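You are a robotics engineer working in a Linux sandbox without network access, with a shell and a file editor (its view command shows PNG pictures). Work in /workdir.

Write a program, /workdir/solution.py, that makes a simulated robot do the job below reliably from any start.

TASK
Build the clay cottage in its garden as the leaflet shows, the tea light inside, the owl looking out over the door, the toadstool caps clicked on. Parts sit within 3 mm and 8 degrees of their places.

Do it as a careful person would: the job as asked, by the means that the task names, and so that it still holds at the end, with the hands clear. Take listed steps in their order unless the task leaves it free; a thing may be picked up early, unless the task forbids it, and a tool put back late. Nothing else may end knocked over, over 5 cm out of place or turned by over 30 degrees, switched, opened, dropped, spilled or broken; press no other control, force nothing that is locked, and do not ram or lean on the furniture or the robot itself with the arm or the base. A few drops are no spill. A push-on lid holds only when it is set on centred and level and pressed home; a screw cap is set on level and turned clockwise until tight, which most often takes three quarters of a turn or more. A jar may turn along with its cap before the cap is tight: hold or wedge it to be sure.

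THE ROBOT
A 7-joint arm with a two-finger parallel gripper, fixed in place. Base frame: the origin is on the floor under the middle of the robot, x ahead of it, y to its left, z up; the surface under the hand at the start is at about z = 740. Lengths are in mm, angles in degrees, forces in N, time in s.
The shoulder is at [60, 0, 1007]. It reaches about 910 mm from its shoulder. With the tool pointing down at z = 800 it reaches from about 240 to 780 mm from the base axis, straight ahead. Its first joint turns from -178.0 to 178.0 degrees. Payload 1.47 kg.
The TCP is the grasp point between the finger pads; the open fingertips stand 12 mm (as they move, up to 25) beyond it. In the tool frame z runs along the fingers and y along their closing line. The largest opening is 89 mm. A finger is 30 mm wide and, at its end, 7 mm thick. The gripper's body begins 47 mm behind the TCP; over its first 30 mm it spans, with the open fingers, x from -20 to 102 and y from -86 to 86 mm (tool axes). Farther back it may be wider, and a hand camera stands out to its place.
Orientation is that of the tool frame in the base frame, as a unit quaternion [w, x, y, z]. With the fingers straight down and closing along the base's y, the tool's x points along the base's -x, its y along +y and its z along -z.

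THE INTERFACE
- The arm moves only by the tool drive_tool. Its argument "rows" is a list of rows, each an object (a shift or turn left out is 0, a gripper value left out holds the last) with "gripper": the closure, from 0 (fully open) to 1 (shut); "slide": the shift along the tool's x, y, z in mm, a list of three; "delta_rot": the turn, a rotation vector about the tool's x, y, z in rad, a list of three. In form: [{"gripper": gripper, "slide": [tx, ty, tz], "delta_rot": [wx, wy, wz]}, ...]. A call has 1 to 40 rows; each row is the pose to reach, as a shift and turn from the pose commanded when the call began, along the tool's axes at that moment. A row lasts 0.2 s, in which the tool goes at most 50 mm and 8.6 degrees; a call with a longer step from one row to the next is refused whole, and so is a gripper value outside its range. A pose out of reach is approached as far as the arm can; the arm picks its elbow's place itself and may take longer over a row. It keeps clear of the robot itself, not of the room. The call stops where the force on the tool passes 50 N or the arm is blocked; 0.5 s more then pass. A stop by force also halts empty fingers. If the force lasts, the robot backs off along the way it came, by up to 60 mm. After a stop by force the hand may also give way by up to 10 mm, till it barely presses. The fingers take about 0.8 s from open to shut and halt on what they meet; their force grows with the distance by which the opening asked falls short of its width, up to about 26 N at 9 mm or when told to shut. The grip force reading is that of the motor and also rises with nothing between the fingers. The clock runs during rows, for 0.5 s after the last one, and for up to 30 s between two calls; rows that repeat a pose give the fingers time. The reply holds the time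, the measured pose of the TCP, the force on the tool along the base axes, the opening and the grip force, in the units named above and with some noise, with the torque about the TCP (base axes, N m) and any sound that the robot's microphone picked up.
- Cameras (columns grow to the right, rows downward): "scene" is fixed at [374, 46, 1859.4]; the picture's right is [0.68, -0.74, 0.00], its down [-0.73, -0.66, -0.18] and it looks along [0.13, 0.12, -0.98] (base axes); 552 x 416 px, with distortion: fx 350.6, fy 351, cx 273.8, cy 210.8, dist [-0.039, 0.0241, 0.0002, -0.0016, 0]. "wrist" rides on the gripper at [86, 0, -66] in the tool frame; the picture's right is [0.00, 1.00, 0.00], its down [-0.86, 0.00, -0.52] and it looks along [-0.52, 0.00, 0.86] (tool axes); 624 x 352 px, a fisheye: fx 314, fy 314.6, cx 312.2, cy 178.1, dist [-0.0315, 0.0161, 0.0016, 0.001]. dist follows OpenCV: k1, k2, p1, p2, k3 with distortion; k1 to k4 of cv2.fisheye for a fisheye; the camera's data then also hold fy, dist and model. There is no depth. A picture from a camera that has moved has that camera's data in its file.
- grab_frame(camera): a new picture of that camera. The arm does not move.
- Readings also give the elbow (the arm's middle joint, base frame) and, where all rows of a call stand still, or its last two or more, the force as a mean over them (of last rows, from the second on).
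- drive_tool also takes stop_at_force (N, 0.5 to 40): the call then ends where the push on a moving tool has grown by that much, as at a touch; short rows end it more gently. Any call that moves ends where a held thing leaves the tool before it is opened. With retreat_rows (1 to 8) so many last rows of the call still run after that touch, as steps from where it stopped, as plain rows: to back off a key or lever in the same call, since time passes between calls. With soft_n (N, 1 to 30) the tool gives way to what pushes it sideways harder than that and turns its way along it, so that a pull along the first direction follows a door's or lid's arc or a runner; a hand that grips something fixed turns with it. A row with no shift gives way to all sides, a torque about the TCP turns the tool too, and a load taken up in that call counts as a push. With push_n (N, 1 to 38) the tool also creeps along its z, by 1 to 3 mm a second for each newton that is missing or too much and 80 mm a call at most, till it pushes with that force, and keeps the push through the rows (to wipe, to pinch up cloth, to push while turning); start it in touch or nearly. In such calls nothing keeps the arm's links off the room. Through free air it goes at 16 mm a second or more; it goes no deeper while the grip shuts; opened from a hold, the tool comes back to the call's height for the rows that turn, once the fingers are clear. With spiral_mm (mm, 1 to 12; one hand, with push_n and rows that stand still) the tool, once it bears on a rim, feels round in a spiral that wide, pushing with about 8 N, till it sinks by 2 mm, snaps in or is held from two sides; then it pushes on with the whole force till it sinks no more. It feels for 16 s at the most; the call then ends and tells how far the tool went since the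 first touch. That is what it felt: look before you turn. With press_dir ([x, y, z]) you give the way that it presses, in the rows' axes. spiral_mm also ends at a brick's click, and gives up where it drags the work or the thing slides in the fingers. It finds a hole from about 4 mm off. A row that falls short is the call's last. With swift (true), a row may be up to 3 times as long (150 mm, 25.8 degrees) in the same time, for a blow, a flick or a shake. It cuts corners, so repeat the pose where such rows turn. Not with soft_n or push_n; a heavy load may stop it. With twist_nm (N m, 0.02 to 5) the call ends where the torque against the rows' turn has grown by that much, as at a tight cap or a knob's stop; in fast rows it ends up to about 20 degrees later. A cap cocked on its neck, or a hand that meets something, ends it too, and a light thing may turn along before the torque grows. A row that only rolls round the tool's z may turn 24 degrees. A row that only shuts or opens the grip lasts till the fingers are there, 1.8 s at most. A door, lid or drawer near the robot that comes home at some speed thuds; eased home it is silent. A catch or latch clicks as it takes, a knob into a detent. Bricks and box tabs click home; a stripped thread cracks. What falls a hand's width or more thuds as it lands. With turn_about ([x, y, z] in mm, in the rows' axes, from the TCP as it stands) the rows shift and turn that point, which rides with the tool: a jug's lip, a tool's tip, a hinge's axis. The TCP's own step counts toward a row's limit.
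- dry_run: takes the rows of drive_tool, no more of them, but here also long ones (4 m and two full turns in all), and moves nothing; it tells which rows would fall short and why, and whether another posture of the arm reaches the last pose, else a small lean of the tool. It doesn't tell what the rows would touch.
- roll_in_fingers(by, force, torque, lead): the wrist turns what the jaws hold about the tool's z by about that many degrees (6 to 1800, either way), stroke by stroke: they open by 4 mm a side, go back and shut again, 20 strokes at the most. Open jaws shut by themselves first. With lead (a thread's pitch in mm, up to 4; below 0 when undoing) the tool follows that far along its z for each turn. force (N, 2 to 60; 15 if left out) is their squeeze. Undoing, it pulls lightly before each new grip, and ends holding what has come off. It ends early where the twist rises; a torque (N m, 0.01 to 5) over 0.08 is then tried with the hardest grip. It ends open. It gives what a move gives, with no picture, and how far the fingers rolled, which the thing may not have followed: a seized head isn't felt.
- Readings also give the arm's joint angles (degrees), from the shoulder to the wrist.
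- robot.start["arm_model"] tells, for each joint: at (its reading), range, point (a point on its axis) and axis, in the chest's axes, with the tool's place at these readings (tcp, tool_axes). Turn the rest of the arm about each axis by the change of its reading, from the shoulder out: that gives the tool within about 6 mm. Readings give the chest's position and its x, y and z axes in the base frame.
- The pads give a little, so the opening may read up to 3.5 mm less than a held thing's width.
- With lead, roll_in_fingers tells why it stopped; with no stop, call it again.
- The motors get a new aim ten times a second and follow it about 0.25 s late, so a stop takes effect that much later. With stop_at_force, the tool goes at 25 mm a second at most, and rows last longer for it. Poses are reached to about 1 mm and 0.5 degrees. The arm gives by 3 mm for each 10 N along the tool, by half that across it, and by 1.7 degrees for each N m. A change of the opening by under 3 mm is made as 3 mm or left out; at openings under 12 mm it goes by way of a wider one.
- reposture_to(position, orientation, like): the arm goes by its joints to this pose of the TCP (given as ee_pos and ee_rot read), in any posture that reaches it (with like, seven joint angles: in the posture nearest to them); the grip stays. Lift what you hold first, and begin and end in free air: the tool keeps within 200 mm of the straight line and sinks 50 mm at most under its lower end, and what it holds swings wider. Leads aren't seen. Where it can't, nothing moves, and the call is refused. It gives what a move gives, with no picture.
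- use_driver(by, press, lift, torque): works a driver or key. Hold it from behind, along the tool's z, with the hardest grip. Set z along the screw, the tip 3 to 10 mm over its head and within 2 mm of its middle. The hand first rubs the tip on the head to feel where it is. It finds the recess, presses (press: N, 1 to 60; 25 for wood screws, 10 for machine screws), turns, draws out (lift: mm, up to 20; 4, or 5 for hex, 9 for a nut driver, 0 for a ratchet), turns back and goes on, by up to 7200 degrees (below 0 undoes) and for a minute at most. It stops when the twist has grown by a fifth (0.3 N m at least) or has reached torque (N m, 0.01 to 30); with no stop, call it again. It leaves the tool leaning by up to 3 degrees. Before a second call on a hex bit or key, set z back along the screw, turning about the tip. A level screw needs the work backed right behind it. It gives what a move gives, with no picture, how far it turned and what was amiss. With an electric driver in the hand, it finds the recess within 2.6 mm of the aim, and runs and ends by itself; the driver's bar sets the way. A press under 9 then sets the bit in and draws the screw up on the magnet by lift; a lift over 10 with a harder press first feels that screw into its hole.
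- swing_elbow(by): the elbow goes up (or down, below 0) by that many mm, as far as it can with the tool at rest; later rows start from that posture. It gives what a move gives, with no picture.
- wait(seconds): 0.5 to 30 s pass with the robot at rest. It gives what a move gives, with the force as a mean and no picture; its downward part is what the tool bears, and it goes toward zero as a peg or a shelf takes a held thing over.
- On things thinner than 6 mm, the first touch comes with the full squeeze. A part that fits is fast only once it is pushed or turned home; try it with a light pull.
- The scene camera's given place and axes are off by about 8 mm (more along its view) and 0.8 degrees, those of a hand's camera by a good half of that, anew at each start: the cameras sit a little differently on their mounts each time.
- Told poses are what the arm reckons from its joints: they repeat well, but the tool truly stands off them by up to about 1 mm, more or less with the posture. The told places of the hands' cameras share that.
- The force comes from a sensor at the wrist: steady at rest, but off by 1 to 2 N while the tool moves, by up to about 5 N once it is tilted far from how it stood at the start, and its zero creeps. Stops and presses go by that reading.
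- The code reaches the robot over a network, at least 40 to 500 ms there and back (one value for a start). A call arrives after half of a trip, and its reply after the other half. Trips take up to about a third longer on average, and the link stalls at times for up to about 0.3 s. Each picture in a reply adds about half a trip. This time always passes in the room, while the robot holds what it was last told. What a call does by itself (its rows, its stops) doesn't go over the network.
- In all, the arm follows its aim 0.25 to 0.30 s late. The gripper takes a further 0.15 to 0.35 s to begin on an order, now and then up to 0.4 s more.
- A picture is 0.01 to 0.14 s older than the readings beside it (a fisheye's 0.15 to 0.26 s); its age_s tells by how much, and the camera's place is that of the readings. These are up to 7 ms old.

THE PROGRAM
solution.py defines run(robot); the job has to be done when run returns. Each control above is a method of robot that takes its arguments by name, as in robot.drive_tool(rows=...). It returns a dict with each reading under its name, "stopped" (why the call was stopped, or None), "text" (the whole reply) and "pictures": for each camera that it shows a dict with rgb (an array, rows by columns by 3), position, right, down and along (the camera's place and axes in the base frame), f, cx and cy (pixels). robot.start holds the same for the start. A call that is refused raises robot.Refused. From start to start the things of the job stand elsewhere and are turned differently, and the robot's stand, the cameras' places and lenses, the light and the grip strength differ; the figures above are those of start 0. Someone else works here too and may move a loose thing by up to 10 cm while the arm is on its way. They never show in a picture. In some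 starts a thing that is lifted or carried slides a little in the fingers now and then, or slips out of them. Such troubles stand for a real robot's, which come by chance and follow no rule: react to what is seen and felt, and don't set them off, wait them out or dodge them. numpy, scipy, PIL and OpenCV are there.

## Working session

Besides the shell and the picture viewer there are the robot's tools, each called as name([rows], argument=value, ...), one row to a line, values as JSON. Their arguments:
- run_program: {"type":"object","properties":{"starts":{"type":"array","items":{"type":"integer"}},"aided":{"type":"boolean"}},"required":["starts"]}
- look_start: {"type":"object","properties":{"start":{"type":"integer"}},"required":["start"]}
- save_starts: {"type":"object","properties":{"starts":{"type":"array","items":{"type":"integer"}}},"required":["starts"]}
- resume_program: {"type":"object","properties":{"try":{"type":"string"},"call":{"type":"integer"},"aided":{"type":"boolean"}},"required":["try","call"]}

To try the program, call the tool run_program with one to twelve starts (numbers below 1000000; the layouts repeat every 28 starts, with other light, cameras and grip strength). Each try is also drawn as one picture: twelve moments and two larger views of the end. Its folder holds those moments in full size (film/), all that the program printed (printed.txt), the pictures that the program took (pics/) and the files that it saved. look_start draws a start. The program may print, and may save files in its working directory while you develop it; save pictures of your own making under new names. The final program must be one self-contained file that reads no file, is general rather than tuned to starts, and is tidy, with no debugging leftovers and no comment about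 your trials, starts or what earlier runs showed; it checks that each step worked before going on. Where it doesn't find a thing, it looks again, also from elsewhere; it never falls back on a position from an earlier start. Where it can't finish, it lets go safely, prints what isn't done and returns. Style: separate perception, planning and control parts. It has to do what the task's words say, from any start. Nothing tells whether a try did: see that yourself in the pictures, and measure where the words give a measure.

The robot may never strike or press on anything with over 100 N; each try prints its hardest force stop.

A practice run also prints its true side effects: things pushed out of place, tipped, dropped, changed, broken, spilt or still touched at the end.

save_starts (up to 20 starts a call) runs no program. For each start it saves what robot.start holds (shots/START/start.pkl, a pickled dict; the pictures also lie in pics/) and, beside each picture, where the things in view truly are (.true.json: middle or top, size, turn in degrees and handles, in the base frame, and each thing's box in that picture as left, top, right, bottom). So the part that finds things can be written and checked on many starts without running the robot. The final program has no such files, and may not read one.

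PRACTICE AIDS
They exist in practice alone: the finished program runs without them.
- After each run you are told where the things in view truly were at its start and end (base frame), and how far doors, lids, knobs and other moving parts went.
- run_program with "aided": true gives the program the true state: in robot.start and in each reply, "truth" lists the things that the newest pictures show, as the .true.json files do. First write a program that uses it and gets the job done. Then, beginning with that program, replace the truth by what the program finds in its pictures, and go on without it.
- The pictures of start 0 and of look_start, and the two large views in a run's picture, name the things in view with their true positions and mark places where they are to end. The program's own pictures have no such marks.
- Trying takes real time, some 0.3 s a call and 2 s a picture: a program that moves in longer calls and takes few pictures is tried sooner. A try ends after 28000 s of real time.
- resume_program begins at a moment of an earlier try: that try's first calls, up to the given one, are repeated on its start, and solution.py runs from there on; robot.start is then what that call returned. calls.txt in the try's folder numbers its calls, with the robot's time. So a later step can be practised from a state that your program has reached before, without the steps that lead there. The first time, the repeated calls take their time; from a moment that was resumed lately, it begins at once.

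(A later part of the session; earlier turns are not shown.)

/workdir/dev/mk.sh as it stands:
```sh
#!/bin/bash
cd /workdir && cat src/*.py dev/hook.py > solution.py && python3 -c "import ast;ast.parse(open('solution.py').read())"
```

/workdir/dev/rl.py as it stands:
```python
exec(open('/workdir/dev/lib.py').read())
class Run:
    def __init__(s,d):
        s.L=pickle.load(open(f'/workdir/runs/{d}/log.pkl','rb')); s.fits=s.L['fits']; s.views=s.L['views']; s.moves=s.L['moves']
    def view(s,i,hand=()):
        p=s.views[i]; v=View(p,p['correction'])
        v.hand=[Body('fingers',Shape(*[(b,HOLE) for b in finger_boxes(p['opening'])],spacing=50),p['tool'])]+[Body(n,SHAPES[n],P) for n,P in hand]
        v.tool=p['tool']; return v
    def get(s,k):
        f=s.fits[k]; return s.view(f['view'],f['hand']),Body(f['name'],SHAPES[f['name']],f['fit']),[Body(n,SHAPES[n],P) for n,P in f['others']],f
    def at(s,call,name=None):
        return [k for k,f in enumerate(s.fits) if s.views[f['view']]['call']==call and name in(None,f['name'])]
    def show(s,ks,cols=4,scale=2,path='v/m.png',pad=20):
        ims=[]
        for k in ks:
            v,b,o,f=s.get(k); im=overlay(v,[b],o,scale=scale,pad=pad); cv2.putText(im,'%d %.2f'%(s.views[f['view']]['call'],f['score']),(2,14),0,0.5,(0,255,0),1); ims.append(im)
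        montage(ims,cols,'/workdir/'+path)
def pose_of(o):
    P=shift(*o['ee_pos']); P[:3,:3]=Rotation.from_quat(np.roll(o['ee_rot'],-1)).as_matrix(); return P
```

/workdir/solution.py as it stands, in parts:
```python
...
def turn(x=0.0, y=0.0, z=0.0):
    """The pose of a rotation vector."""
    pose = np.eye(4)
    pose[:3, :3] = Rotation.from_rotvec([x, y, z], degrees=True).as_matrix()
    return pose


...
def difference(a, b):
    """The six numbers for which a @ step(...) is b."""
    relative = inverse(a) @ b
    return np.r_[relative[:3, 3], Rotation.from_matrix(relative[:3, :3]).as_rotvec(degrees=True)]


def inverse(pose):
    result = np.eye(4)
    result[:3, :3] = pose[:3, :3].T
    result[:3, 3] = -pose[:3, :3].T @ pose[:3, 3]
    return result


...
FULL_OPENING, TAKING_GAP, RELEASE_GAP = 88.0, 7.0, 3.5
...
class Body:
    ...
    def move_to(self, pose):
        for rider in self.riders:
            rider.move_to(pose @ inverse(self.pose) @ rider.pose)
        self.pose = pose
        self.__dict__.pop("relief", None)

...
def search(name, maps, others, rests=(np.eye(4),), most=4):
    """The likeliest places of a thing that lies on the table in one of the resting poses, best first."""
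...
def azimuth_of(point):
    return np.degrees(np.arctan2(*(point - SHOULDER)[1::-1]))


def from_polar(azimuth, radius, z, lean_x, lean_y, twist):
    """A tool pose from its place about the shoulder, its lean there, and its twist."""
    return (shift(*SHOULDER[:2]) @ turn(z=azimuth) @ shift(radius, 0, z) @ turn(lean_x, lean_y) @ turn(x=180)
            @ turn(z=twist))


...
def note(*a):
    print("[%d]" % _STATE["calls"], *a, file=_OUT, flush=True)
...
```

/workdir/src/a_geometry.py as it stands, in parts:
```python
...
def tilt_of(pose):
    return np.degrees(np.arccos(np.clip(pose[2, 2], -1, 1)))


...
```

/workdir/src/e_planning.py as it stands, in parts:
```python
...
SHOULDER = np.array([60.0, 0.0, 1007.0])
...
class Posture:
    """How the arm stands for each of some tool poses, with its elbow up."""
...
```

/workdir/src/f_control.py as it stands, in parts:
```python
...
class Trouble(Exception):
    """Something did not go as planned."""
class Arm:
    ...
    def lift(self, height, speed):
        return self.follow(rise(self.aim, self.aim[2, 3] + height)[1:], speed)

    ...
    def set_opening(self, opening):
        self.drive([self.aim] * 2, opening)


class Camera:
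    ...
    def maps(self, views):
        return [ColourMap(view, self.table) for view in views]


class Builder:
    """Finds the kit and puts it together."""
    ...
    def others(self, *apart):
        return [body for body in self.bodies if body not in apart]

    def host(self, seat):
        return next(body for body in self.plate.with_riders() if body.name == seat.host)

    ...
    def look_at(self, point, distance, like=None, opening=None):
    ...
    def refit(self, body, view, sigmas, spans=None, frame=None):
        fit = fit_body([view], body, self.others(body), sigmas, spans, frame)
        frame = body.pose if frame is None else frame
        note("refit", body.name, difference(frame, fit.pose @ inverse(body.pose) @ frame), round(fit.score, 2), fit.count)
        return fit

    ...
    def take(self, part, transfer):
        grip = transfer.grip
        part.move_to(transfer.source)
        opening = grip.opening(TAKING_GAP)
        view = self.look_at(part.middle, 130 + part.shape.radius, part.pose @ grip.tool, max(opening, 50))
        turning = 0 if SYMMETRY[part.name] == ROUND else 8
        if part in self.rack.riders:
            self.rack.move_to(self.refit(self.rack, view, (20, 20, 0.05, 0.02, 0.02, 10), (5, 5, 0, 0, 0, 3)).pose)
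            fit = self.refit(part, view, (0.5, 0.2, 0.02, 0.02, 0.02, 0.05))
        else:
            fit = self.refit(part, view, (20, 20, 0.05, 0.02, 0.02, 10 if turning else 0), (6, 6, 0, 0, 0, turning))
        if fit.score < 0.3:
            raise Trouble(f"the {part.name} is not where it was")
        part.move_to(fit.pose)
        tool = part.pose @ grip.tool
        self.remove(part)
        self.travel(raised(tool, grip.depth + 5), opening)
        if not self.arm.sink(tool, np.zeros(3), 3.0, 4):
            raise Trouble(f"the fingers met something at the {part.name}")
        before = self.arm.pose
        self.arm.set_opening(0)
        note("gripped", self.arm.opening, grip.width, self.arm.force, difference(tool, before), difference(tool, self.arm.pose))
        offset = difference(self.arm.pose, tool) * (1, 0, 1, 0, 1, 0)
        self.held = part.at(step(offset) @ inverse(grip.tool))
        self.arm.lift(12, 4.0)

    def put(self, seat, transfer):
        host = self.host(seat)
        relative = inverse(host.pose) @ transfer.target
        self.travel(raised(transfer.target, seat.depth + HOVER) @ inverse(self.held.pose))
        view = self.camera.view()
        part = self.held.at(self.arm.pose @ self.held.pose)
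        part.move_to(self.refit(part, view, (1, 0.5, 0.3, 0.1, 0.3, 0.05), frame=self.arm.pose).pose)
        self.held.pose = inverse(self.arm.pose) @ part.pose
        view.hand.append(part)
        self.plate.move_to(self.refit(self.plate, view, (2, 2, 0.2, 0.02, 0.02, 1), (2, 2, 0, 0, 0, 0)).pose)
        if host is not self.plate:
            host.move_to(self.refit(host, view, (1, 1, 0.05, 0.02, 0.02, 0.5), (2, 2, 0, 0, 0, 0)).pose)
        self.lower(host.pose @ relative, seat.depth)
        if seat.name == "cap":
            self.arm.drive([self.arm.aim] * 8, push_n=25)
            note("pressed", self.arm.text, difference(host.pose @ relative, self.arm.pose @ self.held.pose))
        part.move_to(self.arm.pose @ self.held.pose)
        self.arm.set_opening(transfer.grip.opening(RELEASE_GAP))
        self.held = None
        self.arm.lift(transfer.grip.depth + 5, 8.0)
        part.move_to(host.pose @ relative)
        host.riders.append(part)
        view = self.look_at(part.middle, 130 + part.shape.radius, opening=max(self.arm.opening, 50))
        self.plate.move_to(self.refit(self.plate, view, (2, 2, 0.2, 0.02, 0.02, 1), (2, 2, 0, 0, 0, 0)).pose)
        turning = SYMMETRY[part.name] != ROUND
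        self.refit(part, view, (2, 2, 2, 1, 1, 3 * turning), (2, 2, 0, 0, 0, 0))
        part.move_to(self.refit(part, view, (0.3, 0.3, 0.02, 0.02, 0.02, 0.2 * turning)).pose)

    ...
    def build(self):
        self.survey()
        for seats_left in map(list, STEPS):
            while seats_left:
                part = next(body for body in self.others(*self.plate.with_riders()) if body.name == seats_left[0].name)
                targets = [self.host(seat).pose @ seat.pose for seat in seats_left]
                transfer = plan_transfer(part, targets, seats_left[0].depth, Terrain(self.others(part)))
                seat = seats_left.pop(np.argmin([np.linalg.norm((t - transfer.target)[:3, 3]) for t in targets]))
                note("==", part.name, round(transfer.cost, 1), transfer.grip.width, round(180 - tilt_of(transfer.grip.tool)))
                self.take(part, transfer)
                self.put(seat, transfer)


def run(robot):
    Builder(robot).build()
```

```bash
cd /workdir && python3 - <<'E'
def sub(path,a,b):
    s=open(path).read(); assert a in s,(path,a); open(path,'w').write(s.replace(a,b,1))
f='src/f_control.py'
sub(f,'''        offset = difference(self.arm.pose, tool) * (1, 0, 1, 0, 1, 0)
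''','''        if abs(self.arm.opening - grip.width) > 3.5:
            self.arm.set_opening(opening)
            self.arm.lift(grip.depth + 5, 8.0)
            self.standing.append(part)
            raise Trouble(f"the {part.name} is not between the fingers")
        self.refit(part, self.camera.view(), (1, 0.5, 0.3, 0.1, 0.3, 0.05), frame=self.arm.pose)
        offset = difference(self.arm.pose, tool) * (1, 0, 1, 0, 1, 0)
''')
sub(f,'''                self.take(part, transfer)
                self.put(seat, transfer)
''','''                try:
                    self.take(part, transfer)
                except Trouble as trouble:
                    note(trouble)
                    seats_left.append(seat)
                    views = [self.look_at(part.middle, 330, opening=FULL_OPENING)]
                    found = search(part.name, self.camera.maps(views), self.others(part))
                    note([round(float(s.score), 2) for s in found])
                    part.move_to(found[0].body.pose)
                    continue
                self.put(seat, transfer)
''')
sub(f,'''        self.held.pose = inverse(self.arm.pose) @ part.pose
''','')
E
cat > dev/extra.py <<'E'
_put = Builder.put
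def _p(self, seat, transfer):
    _put(self, seat, transfer)
    part = self.host(seat).riders[-1]
    for twist, lean in ((-150, 0), (-90, -25), (-30, 10), (30, -25), (90, 10), (150, -20)):
        like = from_polar(azimuth_of(part.middle), 0, 0, 0, 0, twist) @ turn(y=-lean)
        view = self.look_at(part.middle, 105 + 0.6 * part.shape.radius, like, FULL_OPENING)
        self.refit(self.plate, view, (2, 2, 0.2, 0.02, 0.02, 1), (2, 2, 0, 0, 0, 0))
        self.refit(part, view, (2, 2, 0.2, 0.02, 0.02, 1))
Builder.put = _p
E
dev/mk.sh; cat dev/extra.py >> solution.py
```

```text
(no output)
```

run_program(starts=[7], aided=true)

```text
start 7: the program ran to its end; ended at 1674 s after 699 calls; force stops 0; side effects: ct toadstool is still touched; picture: runs/010_start7/film.png
truly, at the start (base frame, mm): garden plate middle [478.0, 277.0, 780.0], turned -153.0 degrees; electric tea light middle [397.0, 61.0, 758.0], turned -124.0 degrees; cottage door middle [199.0, 263.0, 773.0], turned -38.0 degrees; doorway gable middle [295.0, 388.0, 802.0], turned -38.0 degrees; cottage side wall middle [230.0, 304.0, 782.0], turned -38.0 degrees; window gable middle [327.0, 430.0, 802.0], turned -38.0 degrees; cottage side wall middle [262.0, 345.0, 782.0], turned -38.0 degrees; cottage roof middle [714.0, 171.0, 783.0], turned -65.0 degrees; chimney middle [782.0, -99.0, 759.0], turned -14.0 degrees; chimney pot middle [333.0, 95.0, 748.0], turned 43.0 degrees; little owl middle [654.0, -139.0, 759.0], turned 100.0 degrees; large fir tier middle [94.0, 452.0, 750.0], turned -165.0 degrees; medium fir tier middle [334.0, 674.0, 750.0], turned 83.0 degrees; small fir tier middle [425.0, 547.0, 757.0], turned 76.0 degrees; picket fence middle [514.0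, -23.0, 759.0], turned -52.0 degrees; picket fence middle [583.0, 50.0, 759.0], turned 71.0 degrees
truly, at the end (base frame, mm): garden plate middle [478.0, 277.0, 780.0], turned -153.0 degrees; doorway gable middle [509.0, 310.0, 800.0], turned -153.0 degrees; window gable middle [544.0, 239.0, 800.0], turned 27.0 degrees; cottage side wall middle [491.0, 256.0, 780.0], turned -63.0 degrees; cottage roof middle [526.0, 275.0, 841.0], turned 27.0 degrees; chimney middle [542.0, 242.0, 894.0], turned 27.0 degrees; chimney pot middle [541.0, 242.0, 913.0], turned 49.0 degrees; little owl middle [511.0, 306.0, 894.0], turned -153.0 degrees; large fir tier middle [432.0, 207.0, 780.0], turned -18.0 degrees; medium fir tier middle [432.0, 207.0, 800.0], turned 4.0 degrees; small fir tier middle [432.0, 207.0, 827.0], turned -120.0 degrees; picket fence middle [496.0, 369.0, 763.0], turned 27.0 degrees; picket fence middle [420.0, 330.0, 763.0], turned -153.0 degrees; toadstool cap middle [422.0, 270.0, 843.0], turned 179.0 degrees; toadstool cap middle [386.0, 246.0, 781.0], turned 12.0 degrees; slab holder middle [262.0, 345.0, 747.0], turned -38.0 degrees
ce=force)
           ~~~~~~~~~~^^^^^^^^^^^^^^^^^^^^^^^^^^^^^^^^^^^^^^^^^^^^^^^^^^^^^^^^^^^^^^^^^^^^^^^^^^^^^
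  File "solution.py", line 1164, in drive
    self._read(self.robot.drive_tool(rows=rows, **options))
               ~~~~~~~~~~~~~~~~~~~~~^^^^^^^^^^^^^^^^^^^^^^
  File "solution.py", line 1410, in call
    o = f(**k); _STATE["calls"] += 1
           ~~~~~~~~~~~~^^
Refused: row 1 steps farther than a row can; nothing moved
```

```bash
cd /workdir && grep -v "refit plate" runs/010_start7/notes.txt | grep -E "==|lower|pressed|not |Error|gripped" | cut -c1-420 | head -90
```

```text
[29] == tea light 0.0 37 0
[36] gripped 36.3 37 [-0.1  0.   0.2] [0.03 0.42 0.12 0.11 0.02 0.3 ] [-0.14  0.27  0.12  0.11  0.02  0.3 ]
[44] lower [0. 0. 0.] [-0.34  0.62 -0.14  0.05  0.19 -0.06] [0.  0.  0.3] stopped in row 20
[67] == door 3.2 13 0
[75] gripped 12.9 13 [0.2 0.1 0.4] [-0.01  0.08  0.08 -0.11 -0.07  0.22] [ 0.05  0.16 -0.02 -0.15 -0.18  0.22]
[83] lower [0. 0. 0.] [-0.42 -0.05 -0.37  0.1   0.16 -0.08] [-0.2 -0.1  0.7] stopped in row 20
[106] == doorway gable 0.2 9 0
[113] gripped 9.2 9 [0.1 0.1 0.5] [-0.    0.59  0.63 -0.02 -0.11  0.07] [-0.    0.59  0.43 -0.02 -0.11  0.07]
[122] lower [0. 0. 0.] [-0.42  0.32 -0.2  -0.15  0.12 -0.09] [0.5 0.4 0.5] stopped in row 23
[145] == window gable 0.2 9 0
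[152] gripped 9.2 9 [0.1 0.  0.3] [-0.09 -0.26 -0.23 -0.03 -0.    0.19] [-0.15 -0.34 -0.43 -0.03 -0.    0.19]
[160] lower [0. 0. 0.] [ 1.12 -0.34  0.34  0.18 -0.64  0.02] [ 0.6  0.7 -1.6] stopped in row 16
[185] == side wall 0.8 9 3
[194] gripped 9.2 9 [-0.2  0.1  0.2] [ 0.6   0.35 -0.23  0.03  0.16 -0.14] [ 0.67  0.43 -0.43  0.03  0.16 -0.14]
[204] lower [0. 0. 0.] [-0.66 -0.04  0.08 -0.    0.04  0.07] [0.7 0.1 0.2] stopped in row 12
[233] == side wall 0.8 9 3
[242] gripped 9.2 9 [0.  0.2 0. ] [ 0.3   0.45 -0.36  0.03  0.16  0.2 ] [ 0.35  0.67 -0.46 -0.12  0.08  0.19]
[252] lower [0. 0. 0.] [ 0.11  0.42  0.06 -0.16  0.05 -0.02] [-0.2 -0.4  0.6] stopped in row 13
[277] == roof 0.2 15.6 0
[284] gripped 16.1 15.6 [-0.5  0.1 -0.1] [-0.27 -0.02  0.6   0.05 -0.25  0.09] [-0.27 -0.02  0.6   0.05 -0.25  0.09]
[292] lower [0. 0. 0.] [ 0.17 -0.31 -0.34 -0.03 -0.12 -0.02] [-0.1 -0.1 -0.1] stopped in row 19
[315] == owl 1.2 21.4 0
[323] gripped 21.6 21.4 [-0.2 -0.2  0.1] [ 0.25  1.03 -0.   -0.31 -0.19  0.19] [ 0.25  1.03 -0.3  -0.31 -0.19  0.19]
[331] lower [0. 0. 0.] [-0.65  0.02  0.13  0.07 -0.08  0.05] [-0.2 -0.3  0.5] stopped in row 19
[354] == chimney 1.0 26 8
[361] gripped 25.5 26 [ 0.2 -0.4  0.5] [ 0.81 -0.42 -0.06 -0.05  0.1   0.19] [ 0.81 -0.52 -0.26 -0.03  0.1  -0.15]
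[369] lower [0. 0. 0.] [-0.08 -0.22  0.43  0.01 -0.03 -0.2 ] [ 0.2 -0.5  0.8] stopped in row 16
[392] == chimney pot 3.0 15.8 0
[399] gripped 16.1 15.8 [0.  0.  0.1] [-0.26 -0.09  0.03 -0.11 -0.02 -0.14] [-0.13 -0.15 -0.07  0.    0.   -0.14]
[407] lower [0. 0. 0.] [-0.51 -0.46  1.16  0.01  0.08 -0.04] [-0.2  0.   0.4] stopped in row 16
[430] == large tier 1.4 54 8
[438] gripped 52.0 54 [-0.2  0.4  0.2] [-0.02  0.51  0.73 -0.04 -0.11 -0.26] [ 0.04  0.51  0.41 -0.04 -0.11 -0.26]
[447] lower [0. 0. 0.] [-0.11 -0.06 -0.26 -0.31  0.09  0.22] [ 0.1 -0.3  0.3] stopped in row 19
[472] == medium tier 2.1 44 8
[480] gripped 43.7 44 [0.1 0.  0.4] [ 0.16 -0.36  0.21  0.04  0.13  0.03] [ 0.25 -0.28 -0.08  0.04  0.13  0.03]
[488] lower [0. 0. 0.] [-0.38 -0.52 -0.07 -0.07  0.17 -0.01] [-0.1 -0.4  1. ] stopped in row 39
[513] == small tier 1.4 32 0
[521] gripped 31.3 32 [ 0.2 -0.3  0.2] [ 0.7  -0.23  0.33 -0.    0.    0.02] [ 0.6  -0.13  0.13 -0.    0.    0.02]
[529] lower [0. 0. 0.] [ 0.29  0.14 -0.26 -0.05 -0.01  0.23] [0.3 0.  0.2] stopped in row 18
[553] == fence 2.2 57.2 8
[560] gripped 57.3 57.2 [-0.1  0.1  0.2] [ 0.13 -0.09 -0.37 -0.18 -0.02  0.07] [ 0.16 -0.12 -0.78 -0.05  0.07  0.06]
[568] lower [0. 0. 0.] [ 0.28 -0.41 -0.25  0.04  0.2  -0.05] [-0.2 -0.1  0.7] stopped in row 18
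[594] == fence 3.3 57.2 8
[601] gripped 57.3 57.2 [-0.1  0.4  0.3] [ 0.07 -0.21 -0.61 -0.02 -0.    0.22] [ 0.1  -0.15 -0.92 -0.02 -0.    0.22]
[609] lower [0. 0. 0.] [-0.81  0.16  6.17  0.11  0.06 -0.27] [0.8 0.6 0.2] stopped in row 11
[611] lower [0. 0. 0.] [-0.92  0.41 -0.03  0.15  0.22 -0.26] [0.7 0.5 0.6] stopped in row 14
[638] == cap 1.3 29.6 0
[646] gripped 29.7 29.6 [ 0.3 -0.2  0.2] [-0.35  0.36 -0.17 -0.41  0.03 -0.06] [-0.27  0.31 -0.27 -0.41  0.03 -0.06]
[654] lower [0. 0. 0.] [-0.07  0.15  0.73 -0.08  0.03  0.03] [ 0.  -0.3  1. ] stopped in row 14
[655] pressed time_s: 1578.3
[681] == cap 13.9 29.6 0
[689] gripped 28.8 29.6 [ 0.1 -0.3  0.7] [-0.16  0.08  0.31  0.12 -0.11 -0.11] [-0.17  0.18  0.11  0.12 -0.11 -0.11]
    self.lower(host.pose @ relative, seat.depth)
  File "solution.py", line 1359, in lower
```

View /workdir/runs/010_start7/film.png

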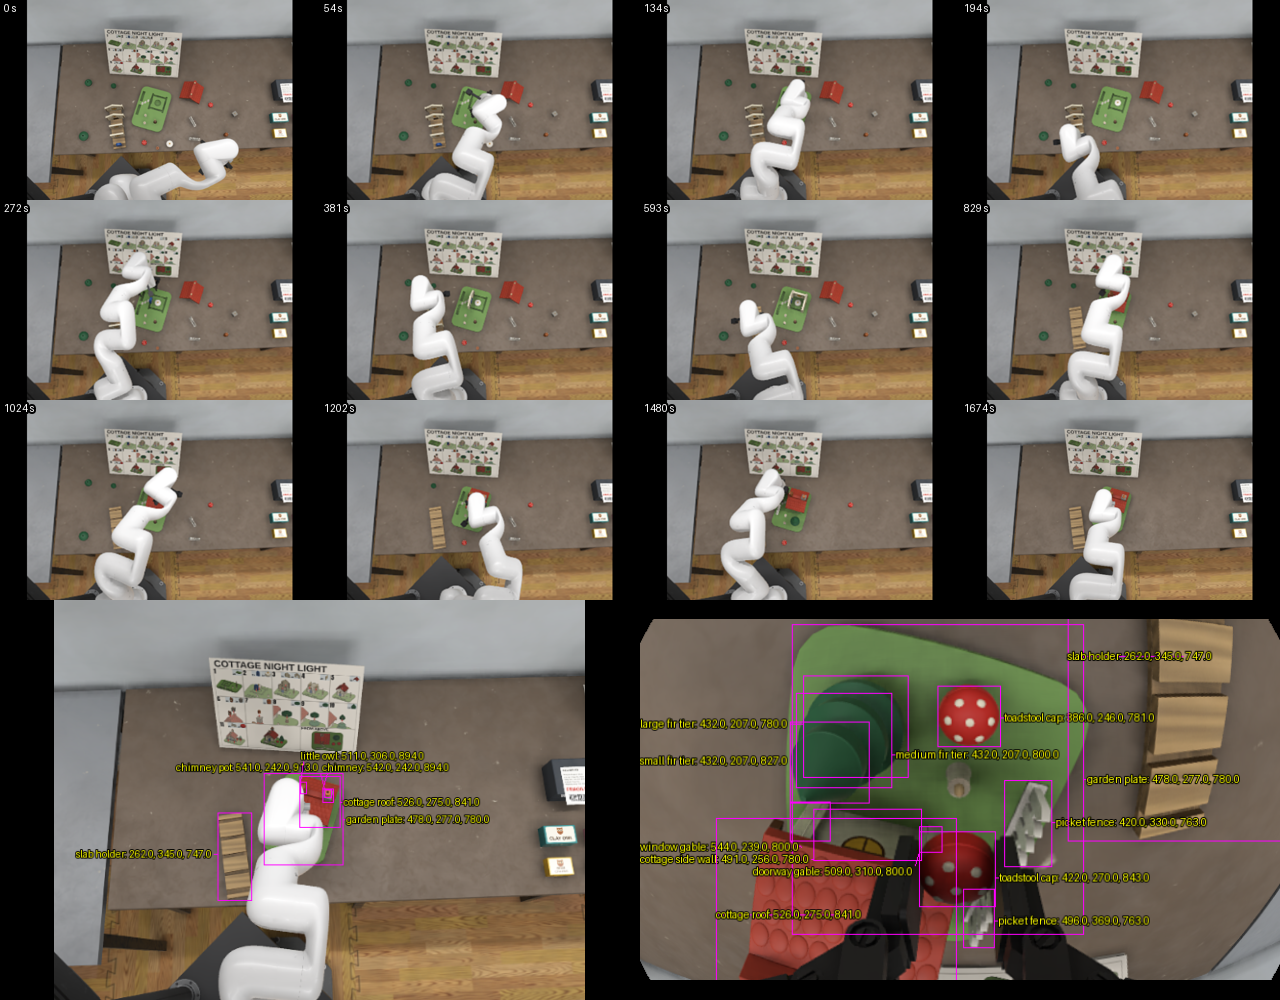

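```bash
cd /workdir && grep -A22 "^\[655\]" runs/010_start7/notes.txt | cut -c1-300 | head -40; grep -A14 "^\[681\] ==" runs/010_start7/notes.txt | cut -c1-300; cat > dev/q7.py <<'E'
exec(open('/workdir/dev/rl.py').read())
R=Run('010_start7')
for c,n,k,o in R.moves:
    if c>=690: print(c,len(k['rows']),np.array(k['rows'][-1]['slide']),np.degrees(k['rows'][-1]['delta_rot']),'|',o['ee_pos'],np.array(o['joint angles']),o['force'],(o['stopped'] or '')[:200])
print([o for c,n,k,o in R.moves if c==655])
E
python3 dev/q7.py
```

```text
[655] pressed time_s: 1578.3
ee_pos: [386.9, 245.4, 793.3]
ee_rot: [0.0, 0.522, 0.853, -0.002]
force: [-5.7, -6.6, 22.2]
mean force: [-4.72, -5.22, 19.39]
torque: [-0.16, 0.15, 0.0]
opening: 28.8
grasp_force: 28.3
joint angles: [142.2, -27.0, -106.9, 138.6, -41.6, 41.2, -49.8]
elbow: [207.1, -50.1, 1261.1]
joints allow a turn about the tool's z of: [240.0, -140.0]
chest position: [-0.4, -0.1, 1007.1]
chest axes: [[1.0, 0.0, 0.0004], [0.0, 1.0, 0.0003], [-0.0004, -0.0003, 1.0]]
heard: snap [-0.54  0.24 -6.17 -0.18 -0.03  0.13]
[660] refit plate [-0.    0.08 -0.13  0.   -0.    0.09] 0.78 362
[660] refit cap [-0.5  -0.03  1.28 -0.07 -0.08  0.  ] 0.9 78
[660] refit cap [ 0.12 -0.06  0.   -0.    0.   -0.  ] 0.85 78
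[663] refit plate [ 0.53 -0.45 -0.13  0.   -0.   -0.07] 0.77 348
[663] refit cap [-0.66 -0.14  0.03  0.   -0.    0.  ] 0.87 77
[666] refit plate [-0.05 -0.09 -0.26  0.    0.    0.14] 0.73 611
[666] refit cap [-0.21  0.04  0.07 -0.   -0.    0.  ] 1.0 64
[670] refit plate [ 0.22  0.3   0.02  0.    0.   -0.17] 0.92 188
[670] refit cap [-0.11 -0.4   0.06  0.    0.   -0.04] 0.59 78
[681] == cap 13.9 29.6 0
[685] refit cap [ 0.95  0.3   0.   -0.   -0.    0.  ] 0.87 77
[689] gripped 28.8 29.6 [ 0.1 -0.3  0.7] [-0.16  0.08  0.31  0.12 -0.11 -0.11] [-0.17  0.18  0.11  0.12 -0.11 -0.11]
[690] refit cap [-0.53  0.21 -0.07 -0.   -0.02  0.  ] 0.6 55
[695] refit cap [-0.46  0.18 -0.12 -0.   -0.02  0.  ] 0.67 55
[695] refit plate [ 0.13  0.01 -0.08  0.    0.   -0.17] 0.75 251
[698] Traceback (most recent call last):
  File "solution.py", line 1433, in run
    _run(_Spy(robot))
    ~~~~^^^^^^^^^^^^^
  File "solution.py", line 1393, in run
    Builder(robot).build()
    ~~~~~~~~~~~~~~~~~~~~^^
  File "solution.py", line 1389, in build
    self.put(seat, transfer)
691 9 [ -0.   0. -12.] [0. 0. 0.] | [734.2, 36.9, 777.8] [ 159.5  -61.8 -138.6   65.9  -39.6   65.8   16.2] [0.2, -0.4, 0.0] 
692 8 [  -0.      0.   -118.09] [0. 0. 0.] | [733.9, 37.5, 896.0] [ 159.7  -55.1 -133.5   58.7  -37.1   79.5   14. ] [0.2, -0.2, 0.0] 
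693 25 [-291.19 -260.07   -0.04] [  0.07   0.01 142.56] | [423.0, 271.5, 897.2] [ 175.9   -2.2 -139.   127.2   -1.2   50.9  174.9] [0.1, -0.3, 0.0] 
694 8 [-0.3   0.07 82.92] [ 0.19 -0.    0.2 ] | [423.0, 271.5, 897.2] [ 175.9   -2.2 -139.   127.2   -1.2   50.9  174.9] [-0.1, -0.4, 0.1] 
696 35 [-0.27  0.21 87.92] [ 0.19 -0.    0.37] | [421.9, 269.1, 881.0] [ 175.2   -3.7 -138.4  128.9   -2.6   48.1  175.7] [0.1, 0.1, 0.2] 
697 40 [-2.61  1.17 37.88] [-0.  0. -0.] | [423.6, 269.8, 868.5] [ 174.6   -5.5 -138.   129.7   -3.6   45.7  175.8] [0.0, 0.0, 0.3] 
698 40 [-0.59  1.14 65.26] [0.49 0.25 0.51] | [422.7, 269.2, 861.3] [ 174.2   -6.3 -137.9  130.3   -3.8   44.5  175.7] [0.2, -0.1, 0.3] 
[{'stopped': None, 'text': "time_s: 1578.3\nee_pos: [386.9, 245.4, 793.3]\nee_rot: [0.0, 0.522, 0.853, -0.002]\nforce: [-5.7, -6.6, 22.2]\nmean force: [-4.72, -5.22, 19.39]\ntorque: [-0.16, 0.15, 0.0]\nopening: 28.8\ngrasp_force: 28.3\njoint angles: [142.2, -27.0, -106.9, 138.6, -41.6, 41.2, -49.8]\nelbow: [207.1, -50.1, 1261.1]\njoints allow a turn about the tool's z of: [240.0, -140.0]\nchest position: [-0.4, -0.1, 1007.1]\nchest axes: [[1.0, 0.0, 0.0004], [0.0, 1.0, 0.0003], [-0.0004, -0.0003, 1.0]]\nheard: snap", 'time_s': 1578.3, 'ee_pos': [386.9, 245.4, 793.3], 'ee_rot': [0.0, 0.522, 0.853, -0.002], 'force': [-5.7, -6.6, 22.2], 'mean force': [-4.72, -5.22, 19.39], 'torque': [-0.16, 0.15, 0.0], 'opening': 28.8, 'grasp_force': 28.3, 'joint angles': [142.2, -27.0, -106.9, 138.6, -41.6, 41.2, -49.8], 'elbow': [207.1, -50.1, 1261.1], "joints allow a turn about the tool's z of": [240.0, -140.0], 'chest position': [-0.4, -0.1, 1007.1], 'chest axes': [[1.0, 0.0, 0.0004], [0.0, 1.0, 0.0003], [-0.0004, -0.0003, 1.0]], 'heard': 'snap'}]
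```

```bash
cd /workdir && cat > dev/q7.py <<'E'
exec(open('/workdir/dev/rl.py').read())
R=Run(sys.argv[1])
print([ (j['range']) for j in pickle.load(open('shots/7/start.pkl','rb'))['arm_model']['joints']] if 1 else '')
last=0
for c,n,k,o in R.moves:
    j=np.array(o['joint angles']); P=pose_of(o)
    if abs(j[2]-last)>float(sys.argv[2]): print(c,len(k['rows']),'r%.0f z%.0f tw%.0f lean%.0f'%(np.hypot(*(P[:2,3]-SHOULDER[:2])),P[2,3],Posture(P[None]).twist[0],180-tilt_of(P)),j,o['elbow'],Posture(P[None]).links[0,0].round())
    last=j[2]
E
python3 dev/q7.py 010_start7 8 | head -90; python3 dev/q7.py 009_start7 6 | head -50
```

```text
Traceback (most recent call last):
  File "/workdir/dev/q7.py", line 3, in <module>
    print([ (j['range']) for j in pickle.load(open('shots/7/start.pkl','rb'))['arm_model']['joints']] if 1 else '')
                                  ~~~~~~~~~~~~~~~~~~~~~~~~~~~~~~~~~~~~~~~~~~~~~~~~~~~~~~~~^^^^^^^^^^
KeyError: 'joints'
Traceback (most recent call last):
  File "/workdir/dev/q7.py", line 3, in <module>
    print([ (j['range']) for j in pickle.load(open('shots/7/start.pkl','rb'))['arm_model']['joints']] if 1 else '')
                                  ~~~~~~~~~~~~~~~~~~~~~~~~~~~~~~~~~~~~~~~~~~~~~~~~~~~~~~~~^^^^^^^^^^
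KeyError: 'joints'
```

```bash
cd /workdir && sed -i "s/^print(\[ (j.*/print(pickle.load(open('shots\/7\/start.pkl','rb'))['arm_model']) if len(sys.argv)>3 else 0/" dev/q7.py; python3 dev/q7.py 010_start7 10 1 | head -70; echo; python3 dev/q7.py 009_start7 8 | head -40
```

```text
{'at': [-42.29, -12.24, 21.0, 118.01, 4.57, 73.49, 157.0], 'range': [[-175.0, 175.0], [-116.0, 118.0], [-175.0, 175.0], [-3.0, 181.0], [-175.0, 175.0], [-95.0, 178.0], [-175.0, 175.0]], 'point': [[60.0, 0.0, 0.0], [60.0, 0.0, 0.0], [14.0, 41.8, 286.3], [62.1, 23.5, 296.7], [387.0, -107.9, 273.5], [387.0, -107.9, 273.5], [456.9, -137.6, 176.5]], 'axis': [[0.0, 0.0, 1.0], [0.6728, 0.7398, 0.0], [-0.1569, 0.1427, 0.9773], [0.3691, 0.9263, -0.076], [0.8824, -0.375, -0.2841], [0.3912, 0.9203, 0.0004], [0.0002, 0.0004, -1.0]], 'slides': [False, False, False, False, False, False, False], 'tcp': [457.0, -137.5, 26.7], 'tool_axes': [[-1.0, 0.0006, -0.0002], [0.0006, 1.0, 0.0004], [0.0002, 0.0004, -1.0]]}
1 8 r420 z1130 tw161 lean0 [-42.1 -10.8  20.  101.    3.7  89.2 157.5] [66.8, 17.9, 1304.0] [  60.   -0. 1305.]
2 40 r520 z1130 tw0 lean31 [ 38.1 -21.6  44.1 117.   23.6  49.1 -16.6] [-20.1, -16.0, 1293.0] [  60.  -24. 1304.]
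5 12 r520 z1130 tw-0 lean31 [ 21.1 -18.   33.7 117.2  16.4  47.7 -11.8] [4.1, 9.9, 1299.1] [  48.  -20. 1304.]
7 12 r520 z1130 tw0 lean31 [  6.1 -15.8  21.1 117.5   8.8  46.4  -6.2] [25.0, 15.0, 1302.1] [  40.  -12. 1304.]
9 12 r520 z1130 tw-0 lean31 [ -8.  -14.8   7.  117.6   3.4  46.1  -2.4] [37.0, 10.1, 1304.1] [  36.    0. 1304.]
11 12 r520 z1130 tw-0 lean31 [-22.4 -14.8  -6.8 117.6  -2.8  46.2   1.9] [34.8, 4.1, 1303.8] [  39.   12. 1304.]
13 12 r520 z1130 tw-0 lean31 [-40.1 -15.6 -17.7 117.6  -7.3  46.4   5. ] [26.0, 7.1, 1303.0] [  48.   21. 1304.]
15 35 r483 z1130 tw-127 lean0 [  16.8    2.5   20.7   87.4   -1.    90.2 -125.7] [113.8, 35.9, 1298.0] [ 111.   38. 1298.]
30 21 r326 z913 tw-7 lean0 [ 27.1 -25.5 -16.7 149.8  -8.5  55.1   0.1] [-4.9, -49.7, 1293.1] [ -13.  -12. 1295.]
50 26 r569 z835 tw-152 lean0 [  15.9   28.1   14.7  102.8   -9.    50.2 -145.8] [231.9, 62.9, 1241.8] [ 219.   87. 1243.]
57 15 r520 z808 tw-30 lean10 [ 35.8  27.   -5.6 107.   -2.9  54.5 -27.8] [209.0, 100.9, 1244.1] [ 213.   94. 1244.]
59 15 r516 z808 tw41 lean25 [ 68.9  18.6 -35.8 135.6 -24.1   9.4  59.3] [137.1, 114.0, 1271.0] [ 163.   81. 1274.]
63 15 r542 z808 tw89 lean10 [ 44.3  26.5 -15.8 110.4  23.6  46.3  73. ] [195.9, 113.0, 1246.8] [ 213.   82. 1249.]
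65 14 r580 z809 tw154 lean20 [ 55.9  50.5 -31.   74.1  14.1  78.4 146. ] [224.8, 196.1, 1159.2] [ 260.  147. 1172.]
69 40 r295 z886 tw-83 lean0 [ 75.4 -30.2 -15.9 158.  -10.3  51.5 -74.3] [48.0, -104.0, 1286.0] [  11.  -83. 1289.]
79 21 r545 z930 tw8 lean0 [ 58.6  17.9 -26.9 102.6   9.   61.7   1.9] [150.1, 101.9, 1271.1] [ 168.   75. 1274.]
89 27 r572 z849 tw-151 lean0 [  31.9   26.5    1.5  101.6   -1.    51.6 -150.6] [210.1, 94.8, 1246.1] [ 208.   97. 1246.]
96 15 r527 z820 tw-30 lean10 [ 50.1  28.2 -16.7 104.2   3.4  57.3 -32.1] [189.0, 131.0, 1240.8] [ 206.  106. 1243.]
98 15 r505 z820 tw42 lean25 [ 86.6  17.2 -46.9 138.1 -16.5  10.1  54.3] [105.0, 119.1, 1276.2] [ 142.   80. 1282.]
102 15 r546 z820 tw89 lean10 [ 59.6  28.3 -28.8 108.4  31.   50.7  68.2] [172.8, 141.9, 1243.0] [ 205.   92. 1250.]
104 14 r584 z820 tw154 lean20 [ 65.5  54.1 -41.3  71.2  22.   82.4 142. ] [199.1, 223.0, 1146.9] [ 248.  163. 1171.]
108 40 r455 z920 tw-83 lean0 [ 64.9   0.4  -5.3 124.7  -0.1  54.9 -82.6] [86.8, 47.0, 1300.1] [  87.   47. 1300.]
128 27 r562 z917 tw-151 lean0 [  24.4   20.1   10.4   99.6   -3.8   60.6 -148.5] [192.0, 70.1, 1264.0] [ 184.   82. 1265.]
135 15 r540 z870 tw-30 lean10 [ 42.   25.7  -7.1  97.8  -1.9  65.5 -28.5] [194.1, 112.1, 1247.9] [ 200.  103. 1249.]
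137 15 r507 z870 tw40 lean25 [ 58.4   5.5 -19.5 135.2 -33.7  22.3  64.3] [115.2, 57.2, 1294.1] [ 118.   56. 1294.]
143 14 r581 z870 tw153 lean20 [ 58.6  46.6 -30.3  69.4  11.4  86.2 146.2] [209.9, 195.0, 1175.0] [ 241.  155. 1185.]
147 16 r504 z920 tw95 lean0 [ 71.2   9.4 -14.6 113.9   2.8  57.   93. ] [103.9, 87.9, 1288.2] [ 113.   83. 1288.]
166 25 r556 z918 tw-151 lean0 [  28.3   18.8   -3.5  101.     1.3   60.2 -151.6] [189.0, 65.0, 1267.0] [ 191.   61. 1267.]
173 15 r534 z870 tw-29 lean10 [ 46.2  26.2 -21.7  99.1   4.7  65.4 -32.5] [193.9, 111.1, 1248.0] [ 210.   81. 1251.]
176 15 r519 z896 tw37 lean25 [ 63.5   4.8 -33.6 132.1 -26.2  25.7  56.4] [116.1, 48.1, 1295.1] [ 121.   42. 1295.]
183 14 r557 z870 tw152 lean20 [ 60.7  45.7 -44.5  78.6  19.   83.9 140.2] [207.0, 188.0, 1184.8] [ 247.  115. 1208.]
187 40 r347 z913 tw-84 lean3 [ 81.5 -21.9 -23.2 146.5  -6.7  53.6 -78.9] [70.9, -66.9, 1297.1] [  31.  -43. 1300.]
198 14 r581 z950 tw-87 lean3 [ 59.2  26.6 -37.9  90.3  20.4  69.6 -99.9] [174.0, 128.1, 1249.8] [ 199.   76. 1259.]
211 14 r622 z900 tw-152 lean0 [  47.1   35.8  -26.3   81.7   16.7   66.5 -161.6] [220.0, 138.0, 1216.8] [ 241.   95. 1224.]
219 15 r563 z903 tw-31 lean10 [ 66.7  37.  -47.9  87.6  21.2  75.5 -44. ] [176.9, 172.0, 1220.0] [ 217.   96. 1241.]
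223 15 r522 z904 tw40 lean25 [118.8  27.6 -82.3 130.7  23.8  27.6  22.5] [37.1, 148.9, 1262.7] [ 116.   49. 1295.]
224 8 r522 z819 tw43 lean25 [ 99.9  31.1 -59.1 132.7  31.7  14.9  19. ] [74.2, 179.9, 1244.0] [ 157.   83. 1276.]
226 8 r522 z899 tw40 lean25 [117.9  27.8 -81.2 131.1  24.6  26.7  22. ] [39.2, 151.0, 1263.1] [ 118.   51. 1295.]
227 15 r581 z899 tw90 lean10 [ 73.4  41.1 -60.9  92.4  47.1  74.2  61.6] [164.1, 190.0, 1211.0] [ 213.   78. 1250.]
235 40 r399 z888 tw-85 lean3 [104.4 -10.9 -46.7 139.1  -6.4  48.2 -79.9] [102.1, -9.9, 1301.8] [  68.   12. 1304.]
246 12 r501 z950 tw-87 lean3 [ 86.5  13.  -61.3 111.5  16.3  63.  -98.7] [111.9, 88.0, 1287.0] [ 135.   41. 1292.]
272 15 r501 z875 tw87 lean10 [ 83.4  25.1 -62.2 115.4  37.7  59.7  61.1] [123.0, 139.9, 1262.1] [ 165.   50. 1281.]
279 25 r689 z915 tw-10 lean0 [ 29.1  56.2 -34.2  46.6  28.   83.5 -19.9] [308.1, 104.0, 1133.9] [ 315.   67. 1145.]
288 18 r542 z955 tw-87 lean0 [ 51.1  15.4 -23.3 100.9   6.5  65.  -91. ] [154.2, 84.0, 1277.0] [ 166.   62. 1278.]
305 15 r541 z920 tw-30 lean10 [ 60.7  26.7 -35.   93.4  10.2  73.1 -36.5] [168.9, 132.9, 1250.1] [ 196.   88. 1257.]
307 15 r502 z919 tw38 lean25 [ 82.   -1.8 -45.7 133.7 -31.8  30.7  60.6] [101.1, 22.1, 1300.7] [  96.   31. 1301.]
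327 20 r544 z950 tw7 lean0 [ 59.2  16.8 -28.3 100.6   8.7  64.8   1.6] [147.9, 98.1, 1274.1] [ 165.   71. 1276.]
337 27 r573 z966 tw-152 lean0 [  39.2   20.1   -8.    91.3    2.9   68.7 -153.4] [181.0, 88.9, 1264.1] [ 186.   80. 1265.]
344 15 r522 z940 tw-31 lean10 [ 54.8  19.4 -23.3  97.1   2.4  73.4 -32.8] [159.0, 104.8, 1267.0] [ 175.   81. 1269.]
375 25 r567 z964 tw-152 lean0 [  38.    19.3  -15.5   93.4    5.5   67.9 -155.4] [182.9, 77.9, 1266.8] [ 190.   61. 1268.]
382 15 r518 z940 tw-31 lean10 [ 54.   19.6 -31.   98.2   4.7  73.3 -34.8] [165.1, 98.1, 1268.2] [ 181.   64. 1271.]
384 15 r482 z940 tw39 lean25 [ 52.2  -7.2 -17.3 136.1 -31.4  34.8  61.7] [80.1, 1.1, 1303.9] [  74.   12. 1304.]
394 9 r265 z808 tw-2 lean0 [ 59.  -30.3 -48.2 167.3 -36.   39.7  23.5] [32.9, -121.1, 1278.1] [  -1.  -21. 1298.]
402 10 r288 z975 tw-2 lean0 [ 60.9 -45.7 -33.6 147.  -24.3  74.9  22.1] [-1.9, -171.0, 1242.9] [ -68.  -44. 1272.]
403 12 r538 z975 tw-0 lean0 [ 71.1  19.  -51.4  99.4  15.8  69.2 -11.1] [140.1, 106.0, 1273.3] [ 163.   52. 1281.]
413 25 r570 z972 tw-152 lean0 [  48.1   21.2  -28.2   91.3   10.5   70.  -158.6] [178.1, 95.2, 1263.1] [ 192.   61. 1267.]
420 15 r514 z952 tw-32 lean10 [ 66.8  21.5 -46.5  98.1   9.8  75.2 -38.6] [151.1, 114.9, 1266.1] [ 176.   61. 1275.]
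432 34 r448 z957 tw-4 lean8 [105.5   3.  -19.8 113.9   0.2  71.3  -4.4] [60.1, 67.0, 1296.9] [  64.   67. 1297.]
442 34 r426 z896 tw151 lean8 [ 74.9 -10.7 -46.9 139.6  -6.4  40.8 155.7] [91.9, -27.9, 1302.0] [  73.    7. 1304.]
453 40 r418 z856 tw-130 lean1 [121.6 -51.2 -85.5 132.8 -57.4  67.1 -88. ] [222.9, -165.1, 1194.1] [ 104.   24. 1300.]
463 15 r386 z839 tw44 lean25 [ 80.2 -14.2 -47.9 155.9 -65.7  25.8  90.6] [92.0, -44.0, 1300.2] [  62.    2. 1305.]
467 15 r428 z863 tw92 lean10 [111.2   4.7 -81.  134.7  20.4  46.1  76.7] [97.0, 49.0, 1297.9] [ 110.   27. 1299.]
470 5 r428 z873 tw92 lean10 [116.6  -5.8 -85.6 134.7   5.9  45.4  87.8] [118.1, 1.0, 1299.0] [ 105.   24. 1300.]
471 14 r434 z874 tw152 lean20 [ 79.9  20.1 -50.1 114.5   5.9  70.2 147.3] [123.1, 123.0, 1269.8] [ 158.   69. 1279.]
474 30 r701 z887 tw8 lean8 [ 75.1  45.5 -10.6  66.9   7.5  60.2   4.3] [132.2, 233.9, 1176.1] [ 149.  228. 1177.]
484 18 r426 z898 tw49 lean8 [ 70.9  -7.9 -38.8 137.1 -15.9  45.3  61.3] [90.9, -10.0, 1302.9] [  77.   11. 1304.]
494 32 r443 z868 tw-151 lean0 [ 125.9  -34.1  -92.3  128.5  -41.6   57.9 -120.5] [200.1, -104.1, 1248.0] [ 119.   31. 1297.]
503 15 r386 z856 tw43 lean25 [ 158.2   29.4 -111.2  159.6   30.6   16.8   21.1] [-39.9, 93.2, 1272.2] [  48.  -11. 1304.]
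504 5 r387 z822 tw45 lean25 [146.4  23.5 -98.2 160.5  28.4   7.8  24.1] [-3.0, 103.9, 1279.1] [  76.   15. 1304.]

1 8 r420 z1130 tw161 lean0 [-42.1 -10.8  20.1 100.9   3.7  89.2 157.6] [66.8, 17.9, 1304.0] [  60.   -0. 1305.]
2 40 r520 z1130 tw0 lean31 [ 37.9 -21.6  44.2 116.8  23.7  49.3 -16.5] [-20.1, -16.0, 1293.0] [  60.  -23. 1304.]
5 12 r520 z1130 tw-0 lean31 [ 20.5 -18.3  34.1 117.5  16.8  47.4 -11.9] [2.0, 10.1, 1298.9] [  48.  -21. 1304.]
7 12 r520 z1130 tw-0 lean31 [  5.8 -15.9  21.2 117.6   9.8  46.5  -7.2] [24.9, 15.9, 1302.2] [  39.  -12. 1304.]
9 12 r519 z1130 tw-0 lean31 [ -8.6 -14.9   7.5 117.7   3.4  46.2  -2.5] [35.9, 10.0, 1304.0] [  36.    0. 1304.]
11 12 r519 z1130 tw-0 lean31 [-22.8 -15.   -6.4 117.9  -2.4  45.8   1.6] [34.0, 4.0, 1303.8] [  39.   12. 1304.]
13 12 r520 z1129 tw-0 lean31 [-40.2 -15.6 -17.7 117.8  -7.2  46.1   4.9] [26.1, 8.0, 1303.0] [  48.   21. 1304.]
15 35 r483 z1130 tw-127 lean0 [  16.7    2.4   20.7   87.5   -0.9   90.1 -125.9] [113.0, 35.4, 1297.8] [ 111.   38. 1298.]
30 20 r326 z913 tw-6 lean0 [ 27.1 -25.7 -16.7 150.   -8.7  54.8   1.2] [-6.2, -50.9, 1293.1] [ -13.  -13. 1295.]
39 12 r541 z904 tw4 lean0 [ 38.9  17.   -9.5 106.1   3.5  57.1   1.5] [171.0, 77.9, 1272.1] [ 177.   68. 1272.]
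50 21 r295 z892 tw-83 lean0 [ 61.1 -29.6  -1.5 157.4  -0.9  52.4 -82.1] [13.0, -87.0, 1287.9] [  10.  -86. 1288.]
70 21 r455 z919 tw-82 lean0 [ 47.4   0.3  12.3 124.9  -0.2  54.6 -82.3] [87.1, 46.1, 1299.9] [  87.   46. 1300.]
78 21 r545 z982 tw8 lean0 [31.4 14.   3.6 96.8 -0.7 69.3  8.7] [162.0, 66.0, 1279.0] [ 160.   69. 1279.]
98 14 r539 z982 tw-0 lean0 [26.5 12.6 -0.5 98.8 -0.2 68.5 -0.3] [163.1, 50.9, 1281.0] [ 164.   51. 1281.]
108 21 r346 z917 tw-84 lean3 [ 45.5 -21.2  11.7 146.2   8.6  54.6 -90.8] [12.3, -33.9, 1299.1] [  30.  -46. 1300.]
117 14 r581 z950 tw-87 lean3 [ 28.4  22.    0.6  91.    3.1  66.9 -89.3] [199.0, 76.1, 1258.9] [ 199.   76. 1259.]
131 13 r398 z894 tw-85 lean3 [ 41.8  -8.5  15.  138.9   6.5  49.1 -90. ] [56.1, 15.0, 1303.9] [  66.    8. 1305.]
163 18 r541 z956 tw-86 lean0 [ -3.5  17.3  38.3 101.1 -11.6  65.5 -78.4] [188.1, 25.1, 1275.1] [ 165.   61. 1279.]
173 32 r605 z973 tw70 lean0 [-8.9 26.9 -3.7 79.9  1.8 73.4 69. ] [237.1, -31.0, 1244.9] [ 236.  -36. 1244.]
182 20 r543 z950 tw7 lean0 [ 12.2  16.   24.5 101.2  -7.1  64.3  12. ] [178.9, 48.2, 1275.0] [ 164.   70. 1277.]
192 18 r704 z965 tw7 lean8 [-11.   44.8   6.9  54.9  -6.2  72.5   9.5] [300.0, -40.1, 1178.0] [ 301.  -31. 1179.]
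211 17 r265 z962 tw-3 lean0 [ 25.7 -42.9  -6.  153.5  -4.3  69.    1.1] [-82.9, -74.9, 1256.9] [ -92.  -51. 1258.]
230 18 r437 z972 tw-3 lean0 [ 57.2  -7.   27.4 123.    3.3  63.3  -5.5] [45.0, 22.0, 1303.0] [  61.   20. 1304.]
239 19 r426 z893 tw-163 lean0 [  29.3   -2.8   -0.3  133.     0.    49.7 -162.8] [94.2, 17.9, 1302.0] [  94.   19. 1302.]
260 18 r426 z897 tw49 lean8 [ 56.3  -6.8 -24.6 137.5 -13.   44.4  58.8] [85.0, -2.0, 1303.9] [  77.   11. 1304.]
271 20 r643 z895 tw-35 lean0 [ 56.7  37.9  -1.9  75.5   1.4  66.5 -35.3] [183.1, 184.0, 1205.8] [ 186.  182. 1206.]
280 15 r426 z896 tw-73 lean0 [ 39.8  -3.  -10.6 132.6  -1.   50.4 -71.8] [94.0, 16.1, 1302.0] [  93.   18. 1302.]
290 14 r456 z898 tw-41 lean8 [ 22.    7.3 -23.5 119.8  -2.5  59.9 -38.6] [147.1, 12.0, 1292.0] [ 147.    0. 1292.]
298 16 r488 z910 tw-73 lean8 [ 45.5   8.8   0.3 115.7  -8.6  58.3 -66.4] [127.9, 69.0, 1288.9] [ 126.   71. 1289.]
331 24 r526 z891 tw24 lean8 [ 17.3  21.1 -15.2 101.9   9.2  65.4  17.1] [209.9, 32.0, 1262.1] [ 211.   10. 1263.]
339 24 r574 z1021 tw-77 lean0 [ 31.9  19.8  10.8  82.8  -3.8  78.  -74.3] [179.8, 85.9, 1265.0] [ 172.   96. 1266.]
```

```bash
cd /workdir && cat > solution.py <<'E'
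import numpy as np
def run(robot):
    def p(t,o): print(t,o['time_s'],o['ee_pos'],o['ee_rot'],o['joint angles'],o['elbow'],o['stopped'],o['text'].split('\n')[-1][:150])
    p('start',robot.start)
    for by in (20,100,100):
        try: p('swing',robot.swing_elbow(by=by))
        except robot.Refused as e: print('refused',e)
    o=robot.wait(seconds=0.5)
    az=np.degrees(np.arctan2(o['ee_pos'][1],o['ee_pos'][0]-60))
    P=list(o['ee_pos']); P[2]+=100
    try: p('repost',robot.reposture_to(position=P,orientation=o['ee_rot'],like=[az,10,0,110,0,60,-150]))
    except robot.Refused as e: print('refused',e)
E
```

```text
(no output)
```

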